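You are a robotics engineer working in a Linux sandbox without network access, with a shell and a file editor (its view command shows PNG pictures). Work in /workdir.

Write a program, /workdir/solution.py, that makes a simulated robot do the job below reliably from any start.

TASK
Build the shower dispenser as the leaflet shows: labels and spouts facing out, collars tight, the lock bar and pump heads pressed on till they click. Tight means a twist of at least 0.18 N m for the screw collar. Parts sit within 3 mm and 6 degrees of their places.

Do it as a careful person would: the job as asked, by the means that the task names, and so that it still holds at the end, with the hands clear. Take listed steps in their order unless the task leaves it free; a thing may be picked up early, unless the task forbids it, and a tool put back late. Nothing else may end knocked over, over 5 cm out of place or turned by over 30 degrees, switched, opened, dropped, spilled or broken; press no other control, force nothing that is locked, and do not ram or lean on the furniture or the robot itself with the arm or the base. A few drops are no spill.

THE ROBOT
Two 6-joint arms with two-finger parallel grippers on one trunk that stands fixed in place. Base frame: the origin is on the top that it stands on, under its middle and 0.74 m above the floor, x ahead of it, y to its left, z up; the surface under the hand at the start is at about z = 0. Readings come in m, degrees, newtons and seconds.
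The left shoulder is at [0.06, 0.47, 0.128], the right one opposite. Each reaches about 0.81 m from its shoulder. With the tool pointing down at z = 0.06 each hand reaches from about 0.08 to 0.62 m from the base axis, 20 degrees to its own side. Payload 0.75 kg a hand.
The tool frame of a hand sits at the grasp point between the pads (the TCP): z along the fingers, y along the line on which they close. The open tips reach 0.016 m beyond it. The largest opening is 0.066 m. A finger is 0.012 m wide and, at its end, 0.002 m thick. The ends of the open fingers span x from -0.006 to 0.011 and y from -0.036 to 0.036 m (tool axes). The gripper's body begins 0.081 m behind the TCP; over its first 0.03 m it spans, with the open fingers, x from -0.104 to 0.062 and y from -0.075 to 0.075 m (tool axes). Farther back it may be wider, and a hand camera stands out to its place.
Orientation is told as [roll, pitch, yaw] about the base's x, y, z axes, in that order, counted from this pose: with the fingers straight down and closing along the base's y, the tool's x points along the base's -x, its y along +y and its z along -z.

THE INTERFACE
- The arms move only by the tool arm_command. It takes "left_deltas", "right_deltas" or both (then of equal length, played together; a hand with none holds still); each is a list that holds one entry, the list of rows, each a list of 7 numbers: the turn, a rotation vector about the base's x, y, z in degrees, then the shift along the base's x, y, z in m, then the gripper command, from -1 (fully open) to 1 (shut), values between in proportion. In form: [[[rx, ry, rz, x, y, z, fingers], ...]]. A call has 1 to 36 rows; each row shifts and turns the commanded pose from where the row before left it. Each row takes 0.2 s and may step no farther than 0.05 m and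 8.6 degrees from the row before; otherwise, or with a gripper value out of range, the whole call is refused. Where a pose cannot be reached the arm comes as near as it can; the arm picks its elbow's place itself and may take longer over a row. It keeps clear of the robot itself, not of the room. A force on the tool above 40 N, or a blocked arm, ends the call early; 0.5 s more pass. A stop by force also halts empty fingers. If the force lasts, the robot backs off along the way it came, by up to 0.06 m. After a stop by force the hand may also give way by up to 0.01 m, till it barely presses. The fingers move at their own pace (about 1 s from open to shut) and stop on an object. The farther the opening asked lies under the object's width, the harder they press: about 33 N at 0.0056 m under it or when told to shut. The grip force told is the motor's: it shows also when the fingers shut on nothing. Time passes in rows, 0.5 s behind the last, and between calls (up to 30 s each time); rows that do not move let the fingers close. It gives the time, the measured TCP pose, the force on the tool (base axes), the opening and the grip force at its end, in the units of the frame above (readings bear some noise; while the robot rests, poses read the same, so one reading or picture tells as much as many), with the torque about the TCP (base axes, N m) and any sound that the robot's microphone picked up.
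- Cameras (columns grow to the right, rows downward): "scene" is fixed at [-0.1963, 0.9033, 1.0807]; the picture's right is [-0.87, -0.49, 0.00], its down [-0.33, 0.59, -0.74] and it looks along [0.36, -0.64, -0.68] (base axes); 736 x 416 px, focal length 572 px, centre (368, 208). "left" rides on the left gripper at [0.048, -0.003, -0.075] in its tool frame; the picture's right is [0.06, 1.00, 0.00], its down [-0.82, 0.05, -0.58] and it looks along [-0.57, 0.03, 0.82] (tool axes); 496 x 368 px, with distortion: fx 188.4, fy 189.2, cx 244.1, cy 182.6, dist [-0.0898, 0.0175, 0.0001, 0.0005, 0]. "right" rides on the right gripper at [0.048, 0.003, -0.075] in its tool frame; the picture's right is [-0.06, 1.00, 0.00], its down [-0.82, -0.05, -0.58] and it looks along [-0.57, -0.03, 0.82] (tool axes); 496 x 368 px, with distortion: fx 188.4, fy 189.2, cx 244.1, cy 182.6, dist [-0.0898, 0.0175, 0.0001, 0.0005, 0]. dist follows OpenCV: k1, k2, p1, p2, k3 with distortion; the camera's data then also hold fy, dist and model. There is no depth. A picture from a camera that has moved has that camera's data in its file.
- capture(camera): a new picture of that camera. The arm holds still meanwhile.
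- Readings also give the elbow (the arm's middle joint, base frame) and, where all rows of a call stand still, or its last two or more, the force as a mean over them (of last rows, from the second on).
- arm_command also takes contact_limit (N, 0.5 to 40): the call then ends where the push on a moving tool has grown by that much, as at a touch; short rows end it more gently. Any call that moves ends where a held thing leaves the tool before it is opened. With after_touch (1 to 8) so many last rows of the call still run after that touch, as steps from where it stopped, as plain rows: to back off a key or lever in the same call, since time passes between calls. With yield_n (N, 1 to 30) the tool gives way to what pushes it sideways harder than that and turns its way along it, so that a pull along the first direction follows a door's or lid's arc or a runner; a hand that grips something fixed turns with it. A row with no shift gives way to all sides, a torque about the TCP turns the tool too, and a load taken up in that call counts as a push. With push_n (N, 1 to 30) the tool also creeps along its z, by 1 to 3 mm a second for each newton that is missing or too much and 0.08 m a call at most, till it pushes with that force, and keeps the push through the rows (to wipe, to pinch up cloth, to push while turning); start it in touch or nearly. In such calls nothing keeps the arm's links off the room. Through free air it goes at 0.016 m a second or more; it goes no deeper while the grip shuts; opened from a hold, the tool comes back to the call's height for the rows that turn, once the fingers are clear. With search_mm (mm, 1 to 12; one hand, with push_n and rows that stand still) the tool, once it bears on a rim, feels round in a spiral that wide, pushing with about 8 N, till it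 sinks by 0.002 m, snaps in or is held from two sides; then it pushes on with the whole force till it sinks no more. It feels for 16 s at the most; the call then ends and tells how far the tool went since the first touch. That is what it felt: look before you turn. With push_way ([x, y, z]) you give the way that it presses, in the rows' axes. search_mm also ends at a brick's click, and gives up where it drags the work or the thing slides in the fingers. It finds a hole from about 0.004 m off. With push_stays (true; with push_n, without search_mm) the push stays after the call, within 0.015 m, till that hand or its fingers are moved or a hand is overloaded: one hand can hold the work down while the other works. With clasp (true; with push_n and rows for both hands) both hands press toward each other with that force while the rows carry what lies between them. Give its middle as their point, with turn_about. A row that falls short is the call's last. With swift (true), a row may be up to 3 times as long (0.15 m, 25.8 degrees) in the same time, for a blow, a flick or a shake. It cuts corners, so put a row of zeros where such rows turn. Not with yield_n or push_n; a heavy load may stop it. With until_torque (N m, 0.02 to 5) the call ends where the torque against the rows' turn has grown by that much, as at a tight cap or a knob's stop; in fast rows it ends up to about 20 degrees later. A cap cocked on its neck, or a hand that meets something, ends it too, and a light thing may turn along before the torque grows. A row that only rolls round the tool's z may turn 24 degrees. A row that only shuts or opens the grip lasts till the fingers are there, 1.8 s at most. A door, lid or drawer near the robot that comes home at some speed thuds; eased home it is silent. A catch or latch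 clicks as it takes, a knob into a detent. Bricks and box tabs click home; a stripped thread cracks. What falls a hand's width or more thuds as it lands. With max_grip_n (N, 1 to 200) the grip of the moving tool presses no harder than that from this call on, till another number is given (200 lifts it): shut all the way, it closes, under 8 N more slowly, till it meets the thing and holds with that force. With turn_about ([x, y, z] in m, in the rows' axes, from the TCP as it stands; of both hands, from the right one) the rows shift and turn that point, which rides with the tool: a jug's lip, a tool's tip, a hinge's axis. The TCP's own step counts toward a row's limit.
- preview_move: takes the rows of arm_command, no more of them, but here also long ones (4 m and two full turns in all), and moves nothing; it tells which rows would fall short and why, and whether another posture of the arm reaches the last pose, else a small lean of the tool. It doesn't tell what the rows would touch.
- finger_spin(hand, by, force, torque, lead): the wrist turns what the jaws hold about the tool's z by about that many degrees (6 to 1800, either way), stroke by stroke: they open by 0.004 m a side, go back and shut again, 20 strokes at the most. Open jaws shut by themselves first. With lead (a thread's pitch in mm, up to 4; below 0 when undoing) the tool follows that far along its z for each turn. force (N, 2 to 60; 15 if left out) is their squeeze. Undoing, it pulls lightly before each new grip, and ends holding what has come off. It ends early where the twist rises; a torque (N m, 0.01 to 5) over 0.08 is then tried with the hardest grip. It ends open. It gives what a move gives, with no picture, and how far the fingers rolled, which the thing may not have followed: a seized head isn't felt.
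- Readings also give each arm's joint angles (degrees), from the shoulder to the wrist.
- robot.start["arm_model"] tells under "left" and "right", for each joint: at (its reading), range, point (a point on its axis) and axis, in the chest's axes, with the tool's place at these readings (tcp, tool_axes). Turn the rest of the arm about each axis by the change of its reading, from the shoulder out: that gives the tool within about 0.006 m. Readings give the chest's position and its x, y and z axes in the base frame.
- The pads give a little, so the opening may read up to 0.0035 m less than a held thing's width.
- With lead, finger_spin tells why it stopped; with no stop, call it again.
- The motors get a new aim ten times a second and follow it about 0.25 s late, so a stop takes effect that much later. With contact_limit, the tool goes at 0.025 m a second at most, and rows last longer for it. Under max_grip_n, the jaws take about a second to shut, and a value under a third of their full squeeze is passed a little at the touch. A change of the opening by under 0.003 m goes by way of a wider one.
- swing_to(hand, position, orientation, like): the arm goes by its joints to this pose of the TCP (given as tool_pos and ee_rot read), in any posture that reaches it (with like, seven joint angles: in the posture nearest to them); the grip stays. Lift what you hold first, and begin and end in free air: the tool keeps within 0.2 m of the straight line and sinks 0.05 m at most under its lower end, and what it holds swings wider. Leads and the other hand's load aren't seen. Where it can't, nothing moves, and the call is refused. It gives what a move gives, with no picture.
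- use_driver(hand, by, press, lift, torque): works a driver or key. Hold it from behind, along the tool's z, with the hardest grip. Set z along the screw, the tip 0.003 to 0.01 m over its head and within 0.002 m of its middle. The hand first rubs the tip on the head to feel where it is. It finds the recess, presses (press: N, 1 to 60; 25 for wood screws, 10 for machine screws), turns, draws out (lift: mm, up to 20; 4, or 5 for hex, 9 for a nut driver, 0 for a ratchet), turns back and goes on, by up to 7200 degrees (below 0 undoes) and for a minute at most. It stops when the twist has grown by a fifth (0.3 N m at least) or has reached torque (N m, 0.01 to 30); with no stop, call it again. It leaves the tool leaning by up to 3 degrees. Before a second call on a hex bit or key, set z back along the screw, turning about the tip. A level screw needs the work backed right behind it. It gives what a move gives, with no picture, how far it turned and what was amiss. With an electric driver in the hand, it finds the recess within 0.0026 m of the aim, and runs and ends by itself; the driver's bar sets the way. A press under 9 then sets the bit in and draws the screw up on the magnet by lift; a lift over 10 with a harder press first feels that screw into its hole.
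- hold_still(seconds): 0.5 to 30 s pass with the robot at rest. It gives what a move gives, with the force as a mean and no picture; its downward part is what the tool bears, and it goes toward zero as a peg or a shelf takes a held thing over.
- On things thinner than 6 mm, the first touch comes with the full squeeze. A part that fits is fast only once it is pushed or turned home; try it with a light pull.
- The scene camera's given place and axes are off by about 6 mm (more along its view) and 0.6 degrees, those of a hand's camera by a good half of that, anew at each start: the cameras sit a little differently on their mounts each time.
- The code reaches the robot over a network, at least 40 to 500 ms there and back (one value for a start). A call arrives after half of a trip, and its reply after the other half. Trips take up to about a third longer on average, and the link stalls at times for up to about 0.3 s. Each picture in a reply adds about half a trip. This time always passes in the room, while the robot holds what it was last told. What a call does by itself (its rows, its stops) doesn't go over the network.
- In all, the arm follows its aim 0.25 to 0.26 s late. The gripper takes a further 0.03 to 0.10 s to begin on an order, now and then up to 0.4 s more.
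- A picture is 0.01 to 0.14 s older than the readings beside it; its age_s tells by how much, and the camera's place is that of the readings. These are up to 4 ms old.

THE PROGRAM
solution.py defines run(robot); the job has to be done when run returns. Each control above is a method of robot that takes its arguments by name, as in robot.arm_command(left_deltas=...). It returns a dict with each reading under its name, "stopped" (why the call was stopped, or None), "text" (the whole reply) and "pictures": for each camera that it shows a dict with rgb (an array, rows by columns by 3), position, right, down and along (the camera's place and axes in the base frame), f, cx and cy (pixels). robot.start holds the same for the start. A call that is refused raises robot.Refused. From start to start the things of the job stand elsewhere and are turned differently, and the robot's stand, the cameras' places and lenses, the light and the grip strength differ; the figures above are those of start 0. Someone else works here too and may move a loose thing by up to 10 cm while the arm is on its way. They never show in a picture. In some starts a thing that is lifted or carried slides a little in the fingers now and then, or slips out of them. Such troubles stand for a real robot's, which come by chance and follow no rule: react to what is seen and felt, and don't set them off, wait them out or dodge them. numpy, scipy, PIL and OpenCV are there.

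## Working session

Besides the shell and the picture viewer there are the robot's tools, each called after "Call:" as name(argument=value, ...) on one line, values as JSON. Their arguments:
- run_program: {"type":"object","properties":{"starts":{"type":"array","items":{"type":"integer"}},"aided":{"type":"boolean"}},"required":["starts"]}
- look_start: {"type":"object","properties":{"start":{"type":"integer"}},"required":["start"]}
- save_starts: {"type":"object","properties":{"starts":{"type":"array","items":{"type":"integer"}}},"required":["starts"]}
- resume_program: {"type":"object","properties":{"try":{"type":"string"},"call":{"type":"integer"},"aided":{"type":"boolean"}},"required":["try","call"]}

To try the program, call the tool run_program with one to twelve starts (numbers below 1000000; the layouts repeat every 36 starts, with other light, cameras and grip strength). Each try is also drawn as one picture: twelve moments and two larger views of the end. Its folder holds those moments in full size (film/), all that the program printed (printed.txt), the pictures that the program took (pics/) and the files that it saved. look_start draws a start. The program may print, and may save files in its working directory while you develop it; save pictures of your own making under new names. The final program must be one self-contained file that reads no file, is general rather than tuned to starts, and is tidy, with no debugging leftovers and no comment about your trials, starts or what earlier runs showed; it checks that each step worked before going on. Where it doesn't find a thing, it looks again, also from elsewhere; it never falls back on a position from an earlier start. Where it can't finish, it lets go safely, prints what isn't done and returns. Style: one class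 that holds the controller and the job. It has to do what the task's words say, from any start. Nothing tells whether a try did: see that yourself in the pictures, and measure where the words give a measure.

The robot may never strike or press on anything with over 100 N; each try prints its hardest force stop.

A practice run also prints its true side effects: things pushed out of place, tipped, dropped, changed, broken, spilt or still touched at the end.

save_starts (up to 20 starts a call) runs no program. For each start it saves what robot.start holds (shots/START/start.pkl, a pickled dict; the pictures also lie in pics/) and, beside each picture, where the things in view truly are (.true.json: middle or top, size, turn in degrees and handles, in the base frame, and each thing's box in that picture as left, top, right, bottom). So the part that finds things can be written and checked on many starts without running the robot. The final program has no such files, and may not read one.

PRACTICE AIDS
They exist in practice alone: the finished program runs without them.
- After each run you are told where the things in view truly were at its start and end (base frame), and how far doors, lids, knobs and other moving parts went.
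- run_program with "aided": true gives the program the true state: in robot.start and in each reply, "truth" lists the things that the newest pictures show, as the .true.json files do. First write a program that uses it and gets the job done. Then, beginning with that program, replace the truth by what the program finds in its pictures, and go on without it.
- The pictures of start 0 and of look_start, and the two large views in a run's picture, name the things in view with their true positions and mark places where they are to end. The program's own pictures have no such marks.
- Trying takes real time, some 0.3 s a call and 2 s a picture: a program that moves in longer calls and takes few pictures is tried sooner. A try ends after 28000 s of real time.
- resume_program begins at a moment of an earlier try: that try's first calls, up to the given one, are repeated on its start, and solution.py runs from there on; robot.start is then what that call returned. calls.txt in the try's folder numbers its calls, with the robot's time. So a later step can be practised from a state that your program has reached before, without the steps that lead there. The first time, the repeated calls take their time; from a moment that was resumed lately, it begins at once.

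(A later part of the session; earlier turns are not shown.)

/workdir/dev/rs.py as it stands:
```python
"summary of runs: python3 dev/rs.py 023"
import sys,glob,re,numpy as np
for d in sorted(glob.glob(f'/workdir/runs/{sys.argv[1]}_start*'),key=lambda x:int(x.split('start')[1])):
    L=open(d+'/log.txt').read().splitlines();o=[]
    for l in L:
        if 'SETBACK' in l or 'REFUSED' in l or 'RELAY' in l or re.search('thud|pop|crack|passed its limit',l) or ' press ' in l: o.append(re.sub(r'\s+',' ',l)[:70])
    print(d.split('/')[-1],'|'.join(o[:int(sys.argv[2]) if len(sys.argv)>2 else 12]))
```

Call:
run_program(starts=[10,12,15,18,19,23,29,20], aided=true)

```text
start 10: the program ran to its end; ended at 1789 s after 824 calls; force stops 0; side effects: none; picture: runs/028_start10/film.png
truly, at the start (base frame, m): orange dispenser bottle middle [0.43, 0.123, 0.071], turned -145.0 degrees; dip tube pump middle [0.395, -0.23, 0.094], turned -90.0 degrees; white dispenser bottle middle [0.088, 0.147, 0.071], turned 179.0 degrees; dip tube pump middle [0.395, -0.29, 0.094], turned -90.0 degrees; green dispenser bottle middle [0.137, -0.006, 0.071], turned -157.0 degrees; dip tube pump middle [0.395, -0.35, 0.094], turned -90.0 degrees; screw collar middle [0.216, -0.055, 0.009], turned -73.0 degrees; pump head middle [0.425, -0.041, 0.011], turned 75.0 degrees; screw collar middle [0.199, -0.373, 0.009], turned -20.0 degrees; pump head middle [0.314, -0.211, 0.011], turned 161.0 degrees; screw collar middle [0.126, -0.191, 0.009], turned -61.0 degrees; pump head middle [0.379, -0.128, 0.011], turned 180.0 degrees; lock bar middle [0.167, 0.317, 0.006], turned -19.0 degrees; leaflet middle [0.604, 0.034, 0.133], turned -84.0 degrees
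truly, at the end (base frame, m): orange dispenser bottle middle [0.3, 0.068, 0.079], turned -93.0 degrees; dip tube pump middle [0.3, 0.068, 0.106], turned -48.0 degrees; white dispenser bottle middle [0.3, 0.0, 0.079], turned -93.0 degrees; dip tube pump middle [0.3, 0.0, 0.106], turned -62.0 degrees; green dispenser bottle middle [0.3, -0.068, 0.079], turned -93.0 degrees; dip tube pump middle [0.3, -0.068, 0.106], turned -50.0 degrees; screw collar middle [0.3, 0.068, 0.146], turned -77.0 degrees; pump head middle [0.288, -0.068, 0.186], turned -90.0 degrees; screw collar middle [0.3, -0.068, 0.146], turned -16.0 degrees; pump head middle [0.287, 0.068, 0.187], turned -90.0 degrees; screw collar middle [0.3, 0.0, 0.146], turned -86.0 degrees; pump head middle [0.288, -0.001, 0.186], turned -87.0 degrees; lock bar middle [0.3, 0.0, 0.137], turned -90.0 degrees
Setback: the right arm finds no free way
Setback: the right arm finds no free way
Setback: the right arm finds no free way
The dispenser is built.

start 12: the program ran to its end; ended at 2258 s after 1445 calls; force stops 0; side effects: none; picture: runs/028_start12/film.png
truly, at the start (base frame, m): orange dispenser bottle middle [0.379, 0.299, 0.071], turned -150.0 degrees; dip tube pump middle [0.395, -0.13, 0.094], turned -90.0 degrees; white dispenser bottle middle [0.379, 0.41, 0.071], turned -93.0 degrees; dip tube pump middle [0.395, -0.19, 0.094], turned -90.0 degrees; green dispenser bottle middle [0.37, 0.111, 0.071], turned -164.0 degrees; dip tube pump middle [0.395, -0.25, 0.094], turned -90.0 degrees; screw collar middle [0.287, -0.186, 0.009], turned -35.0 degrees; pump head middle [0.402, 0.216, 0.011], turned 124.0 degrees; screw collar middle [0.252, -0.112, 0.009], turned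 106.0 degrees; screw collar middle [0.122, -0.236, 0.009], turned 108.0 degrees; pump head middle [0.184, -0.167, 0.011], turned 57.0 degrees; lock bar middle [0.142, 0.15, 0.003], turned -115.0 degrees; leaflet middle [0.613, 0.045, 0.133], turned -90.0 degrees
truly, at the end (base frame, m): orange dispenser bottle middle [0.3, 0.168, 0.079], turned -93.0 degrees; dip tube pump middle [0.3, 0.168, 0.106], turned -62.0 degrees; white dispenser bottle middle [0.3, 0.1, 0.079], turned -93.0 degrees; dip tube pump middle [0.3, 0.1, 0.106], turned -78.0 degrees; green dispenser bottle middle [0.301, 0.032, 0.079], turned -91.0 degrees; dip tube pump middle [0.301, 0.032, 0.106], turned -60.0 degrees; screw collar middle [0.3, 0.1, 0.146], turned 13.0 degrees; pump head middle [0.287, 0.168, 0.186], turned -90.0 degrees; screw collar middle [0.3, 0.168, 0.146], turned 97.0 degrees; pump head middle [0.289, 0.03, 0.186], turned -81.0 degrees; screw collar middle [0.301, 0.032, 0.146], turned 99.0 degrees; pump head middle [0.287, 0.1, 0.186], turned -91.0 degrees; lock bar middle [0.3, 0.1, 0.137], turned -90.0 degrees
The dispenser is built.

start 15: the program ran to its end; ended at 1547 s after 817 calls; force stops 3, the hardest at 47 N; side effects: none; picture: runs/028_start15/film.png
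truly, at the start (base frame, m): orange dispenser bottle middle [0.35, 0.359, 0.071], turned 3.0 degrees; dip tube pump middle [0.395, -0.33, 0.094], turned -90.0 degrees; white dispenser bottle middle [0.404, 0.278, 0.071], turned -21.0 degrees; dip tube pump middle [0.395, -0.39, 0.094], turned -90.0 degrees; green dispenser bottle middle [0.431, 0.068, 0.071], turned 95.0 degrees; dip tube pump middle [0.395, -0.45, 0.094], turned -90.0 degrees; screw collar middle [0.189, -0.388, 0.009], turned 37.0 degrees; pump head middle [0.495, -0.388, 0.011], turned -30.0 degrees; screw collar middle [0.178, -0.18, 0.009], turned -55.0 degrees; pump head middle [0.096, -0.3, 0.011], turned 119.0 degrees; screw collar middle [0.421, -0.19, 0.009], turned -42.0 degrees; pump head middle [0.473, -0.268, 0.011], turned -2.0 degrees; lock bar middle [0.165, 0.046, 0.011], turned -126.0 degrees
truly, at the end (base frame, m): orange dispenser bottle middle [0.3, -0.032, 0.079], turned -93.0 degrees; dip tube pump middle [0.3, -0.032, 0.106], turned -68.0 degrees; white dispenser bottle middle [0.3, -0.1, 0.079], turned -93.0 degrees; dip tube pump middle [0.3, -0.099, 0.106], turned -49.0 degrees; green dispenser bottle middle [0.3, -0.168, 0.079], turned -93.0 degrees; dip tube pump middle [0.301, -0.168, 0.106], turned -33.0 degrees; screw collar middle [0.3, -0.168, 0.146], turned 34.0 degrees; pump head middle [0.288, -0.168, 0.186], turned -92.0 degrees; screw collar middle [0.3, -0.032, 0.146], turned -81.0 degrees; pump head middle [0.288, -0.099, 0.186], turned -88.0 degrees; screw collar middle [0.3, -0.1, 0.146], turned -42.0 degrees; pump head middle [0.288, -0.032, 0.186], turned -88.0 degrees; lock bar middle [0.3, -0.1, 0.137], turned -90.0 degrees
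The dispenser is built.

start 18: the program ran to its end; ended at 1511 s after 838 calls; force stops 0; side effects: none; picture: runs/028_start18/film.png
truly, at the start (base frame, m): orange dispenser bottle middle [0.143, 0.08, 0.071], turned 67.0 degrees; dip tube pump middle [0.395, -0.23, 0.094], turned -90.0 degrees; white dispenser bottle middle [0.326, 0.202, 0.071], turned -30.0 degrees; dip tube pump middle [0.395, -0.29, 0.094], turned -90.0 degrees; green dispenser bottle middle [0.473, 0.024, 0.071], turned -123.0 degrees; dip tube pump middle [0.395, -0.35, 0.094], turned -90.0 degrees; screw collar middle [0.328, -0.256, 0.009], turned 81.0 degrees; pump head middle [0.22, -0.481, 0.011], turned -27.0 degrees; screw collar middle [0.282, -0.401, 0.009], turned 122.0 degrees; pump head middle [0.477, -0.173, 0.011], turned -75.0 degrees; screw collar middle [0.373, -0.095, 0.009], turned -62.0 degrees; pump head middle [0.166, -0.195, 0.011], turned -108.0 degrees; lock bar middle [0.141, 0.233, 0.005], turned 30.0 degrees; leaflet middle [0.639, -0.002, 0.133], turned -91.0 degrees
truly, at the end (base frame, m): orange dispenser bottle middle [0.3, 0.067, 0.079], turned -91.0 degrees; dip tube pump middle [0.299, 0.067, 0.106], turned -71.0 degrees; white dispenser bottle middle [0.3, 0.0, 0.079], turned -93.0 degrees; dip tube pump middle [0.301, 0.0, 0.106], turned -65.0 degrees; green dispenser bottle middle [0.301, -0.067, 0.079], turned -90.0 degrees; dip tube pump middle [0.301, -0.067, 0.106], turned -41.0 degrees; screw collar middle [0.3, 0.0, 0.146], turned 94.0 degrees; pump head middle [0.288, -0.068, 0.186], turned -89.0 degrees; screw collar middle [0.301, -0.067, 0.146], turned 104.0 degrees; pump head middle [0.287, 0.067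, 0.187], turned -89.0 degrees; screw collar middle [0.3, 0.067, 0.146], turned 154.0 degrees; pump head middle [0.288, 0.0, 0.186], turned -89.0 degrees; lock bar middle [0.3, 0.0, 0.137], turned 90.0 degrees
Setback: the right arm finds no free way
Setback: the head is not where it was
The dispenser is built.

start 19: the program ran to its end; ended at 1241 s after 792 calls; force stops 0; side effects: none; picture: runs/028_start19/film.png
truly, at the start (base frame, m): orange dispenser bottle middle [0.132, 0.021, 0.071], turned -2.0 degrees; dip tube pump middle [0.345, -0.28, 0.094], turned -90.0 degrees; white dispenser bottle middle [0.321, 0.189, 0.071], turned 65.0 degrees; dip tube pump middle [0.345, -0.34, 0.094], turned -90.0 degrees; green dispenser bottle middle [0.361, 0.105, 0.071], turned -26.0 degrees; dip tube pump middle [0.345, -0.4, 0.094], turned -90.0 degrees; screw collar middle [0.431, -0.308, 0.009], turned 150.0 degrees; pump head middle [0.345, 0.027, 0.011], turned 176.0 degrees; screw collar middle [0.078, -0.327, 0.009], turned 17.0 degrees; pump head middle [0.065, -0.107, 0.011], turned 167.0 degrees; screw collar middle [0.209, -0.491, 0.009], turned -94.0 degrees; pump head middle [0.147, -0.182, 0.011], turned -27.0 degrees; lock bar middle [0.078, 0.254, 0.005], turned 156.0 degrees; leaflet middle [0.579, -0.054, 0.133], turned -90.0 degrees
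truly, at the end (base frame, m): orange dispenser bottle middle [0.25, 0.018, 0.079], turned -92.0 degrees; dip tube pump middle [0.25, 0.018, 0.106], turned -48.0 degrees; white dispenser bottle middle [0.25, -0.05, 0.079], turned -93.0 degrees; dip tube pump middle [0.25, -0.05, 0.106], turned -62.0 degrees; green dispenser bottle middle [0.25, -0.118, 0.079], turned -92.0 degrees; dip tube pump middle [0.25, -0.117, 0.106], turned -51.0 degrees; screw collar middle [0.25, 0.018, 0.146], turned 90.0 degrees; pump head middle [0.237, 0.018, 0.186], turned -89.0 degrees; screw collar middle [0.25, -0.05, 0.146], turned -15.0 degrees; pump head middle [0.237, -0.05, 0.186], turned -90.0 degrees; screw collar middle [0.25, -0.118, 0.146], turned -38.0 degrees; pump head middle [0.238, -0.117, 0.186], turned -90.0 degrees; lock bar middle [0.25, -0.05, 0.137], turned 90.0 degrees
The dispenser is built.

start 23: the program ran to its end; ended at 1051 s after 513 calls; force stops 0; side effects: none; picture: runs/028_start23/film.png
truly, at the start (base frame, m): orange dispenser bottle middle [0.272, 0.094, 0.071], turned -106.0 degrees; dip tube pump middle [0.345, -0.38, 0.094], turned -90.0 degrees; white dispenser bottle middle [0.114, 0.123, 0.071], turned -132.0 degrees; dip tube pump middle [0.345, -0.44, 0.094], turned -90.0 degrees; green dispenser bottle middle [0.338, -0.114, 0.071], turned -37.0 degrees; dip tube pump middle [0.345, -0.5, 0.094], turned -90.0 degrees; screw collar middle [0.168, -0.39, 0.009], turned -169.0 degrees; pump head middle [0.287, -0.429, 0.011], turned 139.0 degrees; screw collar middle [0.468, -0.515, 0.009], turned 72.0 degrees; pump head middle [0.375, -0.586, 0.011], turned 138.0 degrees; screw collar middle [0.411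, -0.316, 0.009], turned -6.0 degrees; pump head middle [0.33, -0.239, 0.011], turned -175.0 degrees; lock bar middle [0.16, 0.244, 0.012], turned 7.0 degrees
truly, at the end (base frame, m): orange dispenser bottle middle [0.25, -0.082, 0.079], turned -93.0 degrees; dip tube pump middle [0.25, -0.082, 0.106], turned -51.0 degrees; white dispenser bottle middle [0.25, -0.15, 0.079], turned -93.0 degrees; dip tube pump middle [0.25, -0.15, 0.106], turned -33.0 degrees; green dispenser bottle middle [0.251, -0.217, 0.079], turned -90.0 degrees; dip tube pump middle [0.251, -0.217, 0.107], turned -33.0 degrees; screw collar middle [0.168, -0.39, 0.009], turned -169.0 degrees; pump head middle [0.287, -0.429, 0.011], turned 139.0 degrees; screw collar middle [0.25, -0.15, 0.146], turned 146.0 degrees; pump head middle [0.375, -0.586, 0.011], turned 138.0 degrees; screw collar middle [0.25, -0.082, 0.146], turned 33.0 degrees; pump head middle [0.33, -0.239, 0.011], turned -175.0 degrees; lock bar middle [0.16, 0.244, 0.012], turned 7.0 degrees
Setback: no grasp brings the collar to its place
Setback: no grasp brings the collar to its place
Setback: no grasp brings the collar to its place
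Setback: no grasp brings the collar to its place
Setback: no grasp brings the collar to its place
Setback: no grasp brings the collar to its place
Setback: no grasp brings the collar to its place
Setback: no grasp brings the collar to its place
Setback: no grasp brings the collar to its place
Setback: no grasp brings the collar to its place
Not done: the green bottle's collar, the lock bar, the orange bottle's pump head, the white bottle's pump head, the green bottle's pump head

start 29: the program ran to its end; ended at 1771 s after 1075 calls; force stops 0; side effects: none; picture: runs/028_start29/film.png
truly, at the start (base frame, m): orange dispenser bottle middle [0.112, 0.155, 0.071], turned 27.0 degrees; dip tube pump middle [0.395, -0.13, 0.094], turned -90.0 degrees; white dispenser bottle middle [0.426, 0.42, 0.071], turned -91.0 degrees; dip tube pump middle [0.395, -0.19, 0.094], turned -90.0 degrees; green dispenser bottle middle [0.47, 0.092, 0.071], turned -175.0 degrees; dip tube pump middle [0.395, -0.25, 0.094], turned -90.0 degrees; screw collar middle [0.122, 0.038, 0.009], turned 136.0 degrees; pump head middle [0.518, -0.175, 0.011], turned -27.0 degrees; screw collar middle [0.474, -0.269, 0.009], turned 116.0 degrees; pump head middle [0.504, -0.011, 0.011], turned -132.0 degrees; screw collar middle [0.117, -0.078, 0.009], turned -66.0 degrees; pump head middle [0.337, -0.143, 0.011], turned -1.0 degrees; lock bar middle [0.359, 0.305, 0.011], turned 163.0 degrees; leaflet middle [0.653, 0.112, 0.133], turned -87.0 degrees
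truly, at the end (base frame, m): orange dispenser bottle middle [0.3, 0.167, 0.079], turned -91.0 degrees; dip tube pump middle [0.3, 0.167, 0.106], turned -58.0 degrees; white dispenser bottle middle [0.3, 0.1, 0.079], turned -93.0 degrees; green dispenser bottle middle [0.3, 0.032, 0.079], turned -92.0 degrees; dip tube pump middle [0.3, 0.033, 0.106], turned -61.0 degrees; screw collar middle [0.3, 0.167, 0.146], turned 149.0 degrees; pump head middle [0.288, 0.033, 0.186], turned -90.0 degrees; screw collar middle [0.3, 0.032, 0.146], turned 69.0 degrees; pump head middle [0.287, 0.167, 0.186], turned -90.0 degrees; screw collar middle [0.3, 0.1, 0.146], turned -67.0 degrees; pump head middle [0.287, 0.099, 0.186], turned -88.0 degrees; lock bar middle [0.3, 0.1, 0.137], turned 90.0 degrees
Setback: the white does not go into its place
Setback: the white is not where it was put
Setback: the head is not where it was
The dispenser is built.

start 20: the program ran to its end; ended at 1252 s after 761 calls; force stops 0; side effects: none; picture: runs/028_start20/film.png
truly, at the start (base frame, m): orange dispenser bottle middle [0.353, 0.286, 0.071], turned 76.0 degrees; dip tube pump middle [0.395, -0.23, 0.094], turned -90.0 degrees; white dispenser bottle middle [0.442, 0.245, 0.071], turned -168.0 degrees; dip tube pump middle [0.395, -0.29, 0.094], turned -90.0 degrees; green dispenser bottle middle [0.389, 0.368, 0.071], turned -55.0 degrees; dip tube pump middle [0.395, -0.35, 0.094], turned -90.0 degrees; screw collar middle [0.404, 0.081, 0.009], turned 8.0 degrees; pump head middle [0.412, -0.022, 0.011], turned 129.0 degrees; screw collar middle [0.168, -0.344, 0.009], turned 162.0 degrees; pump head middle [0.087, -0.043, 0.011], turned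 41.0 degrees; screw collar middle [0.491, -0.207, 0.009], turned -118.0 degrees; pump head middle [0.568, -0.37, 0.011], turned 40.0 degrees; lock bar middle [0.234, 0.422, 0.017], turned -91.0 degrees; leaflet middle [0.656, -0.036, 0.133], turned -87.0 degrees
truly, at the end (base frame, m): orange dispenser bottle middle [0.3, 0.068, 0.079], turned -93.0 degrees; dip tube pump middle [0.3, 0.069, 0.106], turned -44.0 degrees; white dispenser bottle middle [0.3, 0.0, 0.079], turned -93.0 degrees; dip tube pump middle [0.3, 0.0, 0.106], turned -59.0 degrees; green dispenser bottle middle [0.3, -0.068, 0.079], turned -93.0 degrees; dip tube pump middle [0.3, -0.067, 0.106], turned -47.0 degrees; screw collar middle [0.3, 0.068, 0.146], turned -18.0 degrees; pump head middle [0.412, -0.022, 0.011], turned 129.0 degrees; screw collar middle [0.3, -0.068, 0.146], turned 151.0 degrees; pump head middle [0.087, -0.043, 0.011], turned 41.0 degrees; screw collar middle [0.3, 0.0, 0.146], turned -119.0 degrees; pump head middle [0.568, -0.37, 0.011], turned 40.0 degrees; lock bar middle [0.234, 0.422, 0.017], turned -91.0 degrees
Setback: the fingers were held up over the bar
Setback: the fingers were held up over the bar
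Setback: the fingers were held up over the bar
Setback: the fingers were held up over the bar
Setback: the fingers were held up over the bar
Setback: the fingers were held up over the bar
Setback: the fingers were held up over the bar
Setback: the fingers were held up over the bar
Not done: the lock bar, the orange bottle's pump head, the white bottle's pump head, the green bottle's pump head
```

```bash
cd /workdir && python3 dev/rs.py 028 2>&1 | cut -c1-200 | head -120
```

```text
028_start10 560 MOVE bar left 4.4 l-0 y270 z8.5 l-0 y270 z8.5 RELAY [246.8 322.1 1|620 MOVE head right 3.0 l-0 y204 z13.0 l-0 y204 z13.0 RELAY [184.3 35.|634 SETBACK the right arm finds no free way 13
028_start12 192 MOVE pump right 5.9 l30 y45 z14.5 l30 y60 z14.5 RELAY [309.4 34.1 |1249 MOVE bar left 4.2 l-0 y270 z8.5 l-0 y270 z8.5 RELAY [246.8 418.3 |1332 press 10 [ 0.1 -0.1 -5. ] [ 0.7 -0.7 13.5
028_start15 144 MOVE green left 4.9 l-20 y240 z134.5 l-20 y240 z134.5 RELAY [ 199.|456 # arm_command {'stopped': 'stopped in row 3 (right hand): the forc|460 # arm_command {'stopped': 'stopped in row 
028_start18 591 MOVE bar left 4.4 l-0 y270 z8.5 l-0 y270 z8.5 RELAY [237.9 324.3 1|645 MOVE head right 3.0 l-0 y38 z13.0 l-0 y38 z13.0 RELAY [140.7 -10.9|660 SETBACK the right arm finds no free way 12
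028_start19 630 MOVE bar left 4.8 l-0 y270 z8.5 l-0 y270 z8.5 RELAY [191. 269.5 13|722 press 10 [-0. 0.6 -1.4] [ 1.4 -1.5 9.6]|723 press 15 [ 0.2 -1. -2.8] [ 0.7 -1.3 17.9]|758 press 10 [-0.2 -0.2 -4.
028_start20 692 SETBACK the fingers were held up over the bar 1161.6|701 SETBACK the fingers were held up over the bar 1171.9|710 SETBACK the fingers were held up over the bar 1182.2|719 SETBACK the f
028_start23 401 SETBACK no grasp brings the collar to its place 648.7|404 SETBACK no grasp brings the collar to its place 669.6|487 SETBACK no grasp brings the collar to its place 842.7|490 SETBACK no
028_start29 147 SETBACK the white does not go into its place 271.5|237 MOVE pump right 5.9 l30 y45 z14.5 l30 y60 z14.5 RELAY [297.6 32. 1|934 SETBACK the head is not where it was 1509.8|967 press 10 [
```

```bash
cd /workdir && cat src/o_move.py
```

```text
    # -- choosing moves

    def place_of(self, kind, bay):
        """Where a part of a bay belongs and what it sits on there, or None while that is missing."""
        if kind in BAYS or kind == "bar":
            return self.cradle.pose @ frame(POST_TOP * UP if kind == "bar" else (0, BAYS[kind], CRADLE_FLOOR)), self.cradle
        seat = self.built.get((bay if kind == "pump" else "pump", bay))
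        height = {"pump": BOTTLE_TOP, "collar": THREAD_START, "head": HEAD_SEAT}[kind]
        return seat and (upright(carry(seat.pose, height * UP), yaw_of(self.cradle.pose)), seat)

    def free_seats(self, kind):
        """The empty places, other than the table, where a thing of a kind can sit."""
        places = [self.place_of(kind, bay) for bay in (BAYS if INVENTORY[kind] > 1 else [kind])] if kind in PARTS else []
        if kind == "pump":
            places += [(rack.pose @ frame((0, k * RACK_PITCH, RACK_TOP)), rack) for rack in self.every("rack") for k in (-1, 0, 1)]
        taken = [thing.pose for thing in self.every(kind) if all(thing is not arm.held for arm in self.arms.values())]
        return [place for place in places if place and all(apart(place[0], pose) > 0.02 for pose in taken)]

    def spots(self, thing):
        """Places where a thing can wait: poses, each with the thing that it would sit on."""
        if thing.kind == "pump":
            return self.free_seats("pump")
        poses = upright(self.random.uniform((0.08, -0.4, 0), (0.48, 0.4, 0), (1500, 3)), self.random.uniform(-np.pi, np.pi, 1500))
        balls = PARTS[thing.kind].balls
        points = carry(poses, balls[:, :3]).reshape(-1, 3)
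        room = np.min([distance_to(gather([other]), points) for other in self.obstacles(thing)[1:]], 0).reshape(len(poses), -1)
        poses = poses[(room - balls[:, 3]).min(1) > 0.025]
        poses = poses[np.argsort(np.abs(poses[:, 1, 3]) * self.random.uniform(0, 1, len(poses)) ** 2)]
        propped = [raised(rest.pose, REST_TOP) for rest in self.every("rest") if thing.kind == "bar"]
        return [(pose, None) for pose in [*propped, *poses[:60]]]

    def grasp_costs(self, thing, pose, seat, among=True):
        """For each arm, how awkward each grasp is with the thing at a pose."""
        handling, pose = PARTS[thing.kind], raised(pose, max(-pose[2, 3], 0))
        things, grasps = self.obstacles(thing) + [Record(shape=thing.shape, pose=pose)], handling.grasps
        costs = {hand: np.where(among, grasps.risk if seat else 0, np.inf) + self.restless * self.random.uniform(0, 1, len(grasps))
                 for hand in self.arms}
        for hand, arm in self.arms.items():
            for opening in np.unique(grasps.opening[np.isfinite(costs[hand])]):
                alike = np.isfinite(costs[hand]) & (grasps.opening == opening)
                costs[hand][alike] += column_costs(arm, pose @ grasps.tool[alike], opening, handling.rise if seat else HOVER, things)
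        return costs

    def best_move(self, thing, taking, leaving):
        options = [Record(arm=arm, cost=cost, take=take, leave=leave) for hand, arm in self.arms.items()
                   for cost, take, leave in [pair_grasps(PARTS[thing.kind], taking[hand], leaving[hand])]]
        return min(options, key=lambda option: option.cost)

    def plan_move(self, thing, goal, seat):
        """The next move that brings a thing toward its goal: straight there, or to a place between."""
        taking, leaving = self.grasp_costs(thing, thing.pose, thing.seat), self.grasp_costs(thing, goal, seat)
        best = self.best_move(thing, taking, leaving)
        best.goal, best.seat = goal, seat
        useful = np.isfinite([*taking.values(), *leaving.values()]).any(0) | (PARTS[thing.kind].sides > 1)
        for spot, under in self.spots(thing) if best.cost > RELAY_COST + 1 else []:
            there = self.grasp_costs(thing, spot, under, useful)
            first = self.best_move(thing, taking, there)
            first.cost += RELAY_COST + self.best_move(thing, there, leaving).cost
            if first.cost < best.cost:
                best, first.goal, first.seat = first, spot, under
        if not np.isfinite(best.cost):
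            raise Setback(f"no grasp brings the {thing.kind} to its place")
        return best

    # -- handling

    def reach_for(self, arm, thing, grasp, hover, point=PINCH):
        """Comes down to a grasp with the fingers open, and makes sure twice that the thing is there."""
        self.travel(arm, motor_joints(arm, raised(thing.pose @ grasp, hover)))
        for height in (0.02, 0.011):
            fit = self.sight(thing, self.look(arm))
            if fit.match < GOOD_MATCH:
                self.lose(thing, f"the {thing.kind} is not where it was")
            thing.pose = upright(fit.pose[:3, 3], yaw_of(thing.pose)) if thing.kind == "collar" else fit.pose
            target = thing.pose @ grasp
            self.glide(arm, raised(target, height))
        left = self.lower(arm, target, point, 0.005)
        if left > 0.004:
            raise Setback(f"the fingers were held up over the {thing.kind}")
        if left > 0.0008:
            self.rise(arm, 0.001)
            target = raised(target, left + 0.001)
        self.settle(arm, target, point, 0.001, 3)

    def pick(self, arm, thing, grasp):
        """Takes a thing from above and lifts it clear; if it slides in the fingers, puts it back."""
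        arm.asked = grasp.opening
        self.reach_for(arm, thing, grasp.tool, HOVER)
        self.shut_fingers(arm)
        if not -0.007 < arm.opening - grasp.width < 0.003:
            self.lose(thing, f"the fingers missed the {thing.kind}")
        arm.held, arm.hold = thing, inverse(self.tool(arm)) @ thing.pose
        arm.hold[1, 3] -= (arm.hold @ grasp.tool)[1, 3]
        arm.grasp, arm.taken, place, seat, thing.seat = grasp, arm.hold, thing.pose, thing.seat, None
        self.rise(arm, PARTS[thing.kind].rise if seat else 0.03)
        self.check_hold(arm)
        if seat is None and (inverse(arm.taken) @ arm.hold)[2, 3] < -0.005:
            self.put(arm, place, None, strict=False)
            raise Setback(f"the {thing.kind} slid in the fingers")

    def vantage(self, arm, above, point):
        """Joint angles near a pose above a seat from which the held thing hides little of the seat."""
        local = carry(inverse(above), point)
        way = unit(above[:3, 0] * (1, 1, 0))
        shift = np.clip((local[0] - 0.036) / (above[:3, 0] @ way), -0.04, 0.03)
        joints = motor_joints(arm, shifted(above, np.outer(shift * np.linspace(0, 1, 9), way)))
        fine = (joint_margin(joints) > 5 * DEG) & (clearance(arm, joints, self.balls(arm), self.obstacles(arm.held)) > 0.003)
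        return joints[np.cumprod(fine[1:]).sum()]

    def approach(self, arm, goal, seat, strict):
        """Carries the held thing over its goal and looks at both. Gives the goal as it was seen."""
        rise = PARTS[arm.held.kind].rise if seat else HOVER
        self.travel(arm, self.vantage(arm, raised(goal @ inverse(arm.hold), rise + 0.004), goal[:3, 3]),
                    high=seat is not None or arm.held.kind in BAYS)
        view, sound = self.check_hold(arm)
        if strict and not sound:
            raise Setback(f"the {arm.held.kind} sits badly in the fingers")
        if seat is not None:
            fit = self.sight(seat, view)
            if fit.match > 0.45 and fit.seen > 12:
                goal = shifted(goal, (fit.pose @ inverse(seat.pose) @ goal - goal)[:3, 3])
        self.glide(arm, raised(goal @ inverse(arm.hold), rise))
        return goal

    def insert(self, arm, goal, strict):
        """Steers the held thing down through its gates and into its seat. Tells whether it got there."""
        handling, self.sounds, passed = PARTS[arm.held.kind], [], None
        for top, bottom, corners, within in handling.gates:
            if not self.check_hold(arm)[1] and strict:
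                return False
            target, points = goal @ inverse(arm.hold), carry(arm.hold, corners)
            if passed is not None and self.miss(arm, target, carry(arm.hold, passed))[0] > 0.009:
                return False
            if self.miss(arm, target, points)[1] > top + 0.01 and self.glide(arm, raised(target, top + 0.004), 0.008):
                return False
            self.settle(arm, raised(target, top), points, within, 5)
            left = self.lower(arm, raised(target, bottom - 0.001), points, 0.005 if bottom else 0.0035)
            if bottom and left > 0.006:
                return False
            passed = corners
        if not self.feel_in(arm, target, points, handling.play):
            return False
        for force in (10, 15, 19) if handling.clicks else ():
            if not self.heard("snap") and self.miss(arm, target, points)[1] > -0.003:
                self.press(arm, force)
        return self.heard("snap") or not handling.clicks

    def feel_in(self, arm, target, points, play):
        """While a rim holds the thing up, lifts it a little and tries beside. Tells whether it sank in."""
        axes = turn(2, yaw_of(self.tool(arm)))
        centre, hops, least = target, [], np.inf
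        for _ in range(24):
            left = self.miss(arm, target, points)[1]
            if left < play or self.heard("snap"):
                return True
            if left < least - 0.0025:
                shift = np.mean(np.reshape(carry(self.tool(arm), points) - carry(target, points), (-1, 3)), 0)
                centre, hops, least = shifted(target, shift * (1, 1, 0)), list(HOPS), left
            if not hops:
                break
            spot = shifted(centre, axes @ hops.pop(0))
            self.rise(arm, 0.003)
            self.settle(arm, raised(spot, least + 0.003), points, 0.0004, 4)
            self.lower(arm, raised(spot, -0.001), points, 0.003)
        return False

    def put(self, arm, goal, seat, strict=True):
        """Sets the held thing on the table or into a seat, lets go and checks that it is there."""
        thing = arm.held
        for _ in range(3):
            seen = self.approach(arm, goal, seat, strict)
            if seat is None:
                self.glide(arm, raised(seen @ inverse(arm.hold), 0.012))
                self.lower(arm, raised(seen @ inverse(arm.hold), -0.003))
                break
            if self.insert(arm, seen, strict):
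                break
            self.anchor(arm)
            self.rise(arm, PARTS[thing.kind].rise - self.miss(arm, seen @ inverse(arm.hold))[1])
        else:
            raise Setback(f"the {thing.kind} does not go into its place")
        arm.held, thing.pose, thing.seat = None, goal, seat
        self.open_fingers(arm, arm.grasp.opening)
        self.rise(arm, 0.05 if seat else HOVER)
        self.confirm(thing, fast=seat is not None and PARTS[thing.kind].clicks)

    def put_aside(self, arm):
        """Sets down what an arm holds, at the handiest place where it can wait."""
        thing, handling, options = arm.held, PARTS[arm.held.kind], []
        for spot, seat in self.spots(thing):
            goals = spot @ upright((0, 0, 0), np.arange(0, 360, 15 if seat else 360) * DEG)
            costs = column_costs(arm, raised(goals @ inverse(arm.hold), 0 if seat else 0.012), arm.grasp.opening,
                                 handling.rise if seat else HOVER, self.obstacles(thing))
            options.append((costs.min() + 5 * apart(spot, self.tool(arm)), goals[costs.argmin()], seat))
        cost, goal, seat = min(options, key=lambda option: option[0], default=(np.inf, None, None))
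        if not np.isfinite(cost):
            raise Setback(f"there is no place to set the {thing.kind} down")
        self.put(arm, goal, seat, strict=False)

    def let_go(self, arm):
        """Lowers what an arm holds onto whatever lies beneath it, and opens the fingers."""
        self.lower(arm, raised(self.tool(arm), -(self.tool(arm) @ arm.hold)[2, 3]), stride=0.005)
        arm.held = None
        self.open_fingers(arm, arm.grasp.opening)
        self.rise(arm, 0.05)

    def recover(self):
        """Brings both hands, empty, into free air."""
        for arm in self.arms.values():
            if arm.held is not None:
                self.anchor(arm)
                self.put_aside(arm)
            elif np.abs(arm.joints - PARKED[arm.hand]).max() > 10 * DEG:
                self.open_fingers(arm, min(max(arm.asked, arm.opening + 0.012, 0.03), OPEN))
                self.rise(arm, np.clip(0.22 - self.tool(arm)[2, 3], 0.005, 0.05))

    # -- the job

    def sits_right(self, thing, goal):
        error = step_between(goal, thing.pose)
        askew = 0 if thing.kind not in BAYS else abs(error[2]) if thing.faced else np.pi
        return thing.seat is not None and apart(thing.pose, goal) < 0.008 and error[5] < 0.0035 and max(askew, lean_of(thing.pose)) < 5 * DEG

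    def install(self, kind, bay):
        """Brings a part to its place in a bay, by way of a place between where it must. Gives the part."""
        for _ in range(6):
            if (kind, bay) in self.built:
                return self.built[kind, bay]
            if kind in self.last_seen or not self.loose(kind):
                self.seek(kind)
            goal, seat = self.place_of(kind, bay)
            thing = max(self.loose(kind), key=lambda one: one.pose[1, 3] + 9 * (apart(one.pose, goal) < 0.02)
                        + self.restless * self.random.uniform())
            if kind in BAYS and not thing.faced:
                self.face(thing)
            if not self.sits_right(thing, goal):
                move = self.plan_move(thing, goal, seat)
                self.pick(move.arm, thing, move.take)
                self.put(move.arm, move.goal @ move.leave.tool @ inverse(move.take.tool), move.seat)
            if self.sits_right(thing, goal):
                self.built[kind, bay] = thing
        raise Setback(f"the {kind} does not come to sit right")

    def fit_bottle(self, bay):
        """Stands a bottle in its bay and checks that its label faces out."""
        bottle = self.install(bay, bay)
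        self.views = self.views[-1:]
        self.face(bottle)
        if abs(wrapped(yaw_of(bottle.pose) - yaw_of(self.cradle.pose))) > 45 * DEG:
            del self.built[bay, bay]
            raise Setback(f"the {bay} bottle's label does not face out")

    def fit_collar(self, bay):
        """Sets a collar on a neck and screws it down, stroke by stroke, till it is tight."""
        collar = self.install("collar", bay)
        grips = tool_at(COLLAR_GRIP * UP, np.arange(0, 360, 5) * DEG)
        options = [(arm, grip, motor_joints(arm, raised(upright(collar.pose[:3, 3]) @ grip, 0.025)))
                   for arm in self.arms.values() for grip in grips]
        arm, grip, _ = max(options, key=lambda option: min(option[2][2], 60 * DEG) - abs(option[2][5] + STROKE_END))
        arm.asked, collar.pose = COLLAR_OPENING, upright(collar.pose[:3, 3])
        self.reach_for(arm, collar, grip, 0.025, FOOT)
        start, lowest = arm.joints[5], self.place_of("collar", bay)[0][2, 3] - THREAD_LENGTH
        for _ in range(9):
            self.grip_collar(arm, collar, 0.001, 15)
            stroke = STROKE_END - start
            sink = np.clip(collar.pose[2, 3] - lowest, 0, THREAD_PITCH * stroke / (2 * np.pi))
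            snug = self.roll(arm, stroke, 7.5 * DEG, sink, until_torque=0.08)
            turned = arm.joints[5] - start
            collar.turned, collar.pose = collar.turned + turned, raised(collar.pose, -sink * turned / stroke)
            self.open_fingers(arm, COLLAR_OPENING)
            if snug and (collar.turned > 600 * DEG or turned < 60 * DEG) and self.tighten(arm, collar):
                self.rise(arm, 0.035)
                collar.seat.shape = SHAPES["capped"]
                self.confirm(collar, fast=True)
                return
            self.roll(arm, start - arm.joints[5], 8 * DEG)
        self.lose(collar, "the collar does not take the thread")

    def grip_collar(self, arm, collar, offset, force):
        """Looks at the collar between the open fingers and grips it, this far from the roll's axis."""
        fit = self.sight(collar, self.look(arm))
        if fit.match > GOOD_MATCH:
            collar.pose = upright(fit.pose[:3, 3])
        grip = tool_at(carry(collar.pose, COLLAR_GRIP * UP), yaw_of(self.tool(arm)) - np.pi)
        self.settle(arm, grip @ frame((-offset, 0, 0)), FOOT)
        self.shut_fingers(arm, force)
        if abs(arm.opening - 2 * COLLAR_RADIUS + 0.001) > 0.004:
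            raise Setback("the fingers missed the collar")

    def tighten(self, arm, collar):
        """Turns a collar slowly with the pads' middle and the full grip. Tells whether it twice bore the twist wanted."""
        self.roll(arm, min(80 * DEG - arm.joints[5], -10 * DEG), 8 * DEG)
        self.grip_collar(arm, collar, 0.0025, 200)
        tight = all("torque" in (self.roll(arm, angle, 1.2 * DEG, until_torque=TIGHT) or "") or arm.twist > TIGHT
                    for angle in (42 * DEG, 24 * DEG))
        self.open_fingers(arm, COLLAR_OPENING)
        return tight

    def fit_head(self, bay):
        """Presses a pump head on and, if its spout points aside, turns it to face out."""
        head = self.install("head", bay)
        for _ in range(3):
            if abs(wrapped(yaw_of(head.pose) - yaw_of(self.cradle.pose))) < 3.5 * DEG:
                return
            costs = self.grasp_costs(head, head.pose, head.seat)
            move = self.best_move(head, costs, costs)
            move.arm.asked = move.take.opening
            self.reach_for(move.arm, head, move.take.tool, HOVER)
            self.shut_fingers(move.arm)
            goal = nudged(head.pose, np.r_[UP * wrapped(yaw_of(self.cradle.pose) - yaw_of(head.pose)), FOOT])
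            self.glide(move.arm, goal @ inverse(head.pose) @ self.tool(move.arm))
            head.pose = goal
            self.open_fingers(move.arm, move.take.opening)
            self.rise(move.arm, 0.05)
            self.confirm(head, fast=True)

    def insist(self, step, tries=8):
        """Does a step, and again after each setback. Tells whether it was done."""
        for attempt in range(tries):
            self.restless = 0.25 * attempt
            try:
                if attempt:
                    self.recover()
                step()
                return True
            except (Setback, self.robot.Refused) as setback:
                print("Setback:", setback)
        return False

    def build(self):
        steps = [("looking over the table", self.survey)]
        steps += [(f"finding the {kind}", partial(self.locate, kind)) for kind in ("rack", *BAYS)]
        steps += [(f"the {bay} bottle", partial(self.fit_bottle, bay)) for bay in BAYS]
        steps += [(f"the {bay} bottle's pump", partial(self.install, "pump", bay)) for bay in BAYS]
        steps += [(f"the {bay} bottle's collar", partial(self.fit_collar, bay)) for bay in BAYS]
        steps += [("the lock bar", partial(self.install, "bar", "bar"))]
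        steps += [(f"the {bay} bottle's pump head", partial(self.fit_head, bay)) for bay in BAYS]
        while steps and self.insist(steps[0][1]):
            steps.pop(0)
        if steps and not self.insist(self.recover, 2):
            for arm in self.arms.values():
                if arm.held is not None:
                    self.insist(partial(self.let_go, arm), 1)
        self.insist(self.park, 3)
        print("Not done: " + ", ".join(name for name, _ in steps) if steps else "The dispenser is built.")

    def park(self):
        for arm in self.arms.values():
            if np.abs(arm.joints - PARKED[arm.hand]).max() > 10 * DEG:
                self.travel_alone(arm, PARKED[arm.hand])


def run(robot):
    DispenserBuilder(robot).build()
```

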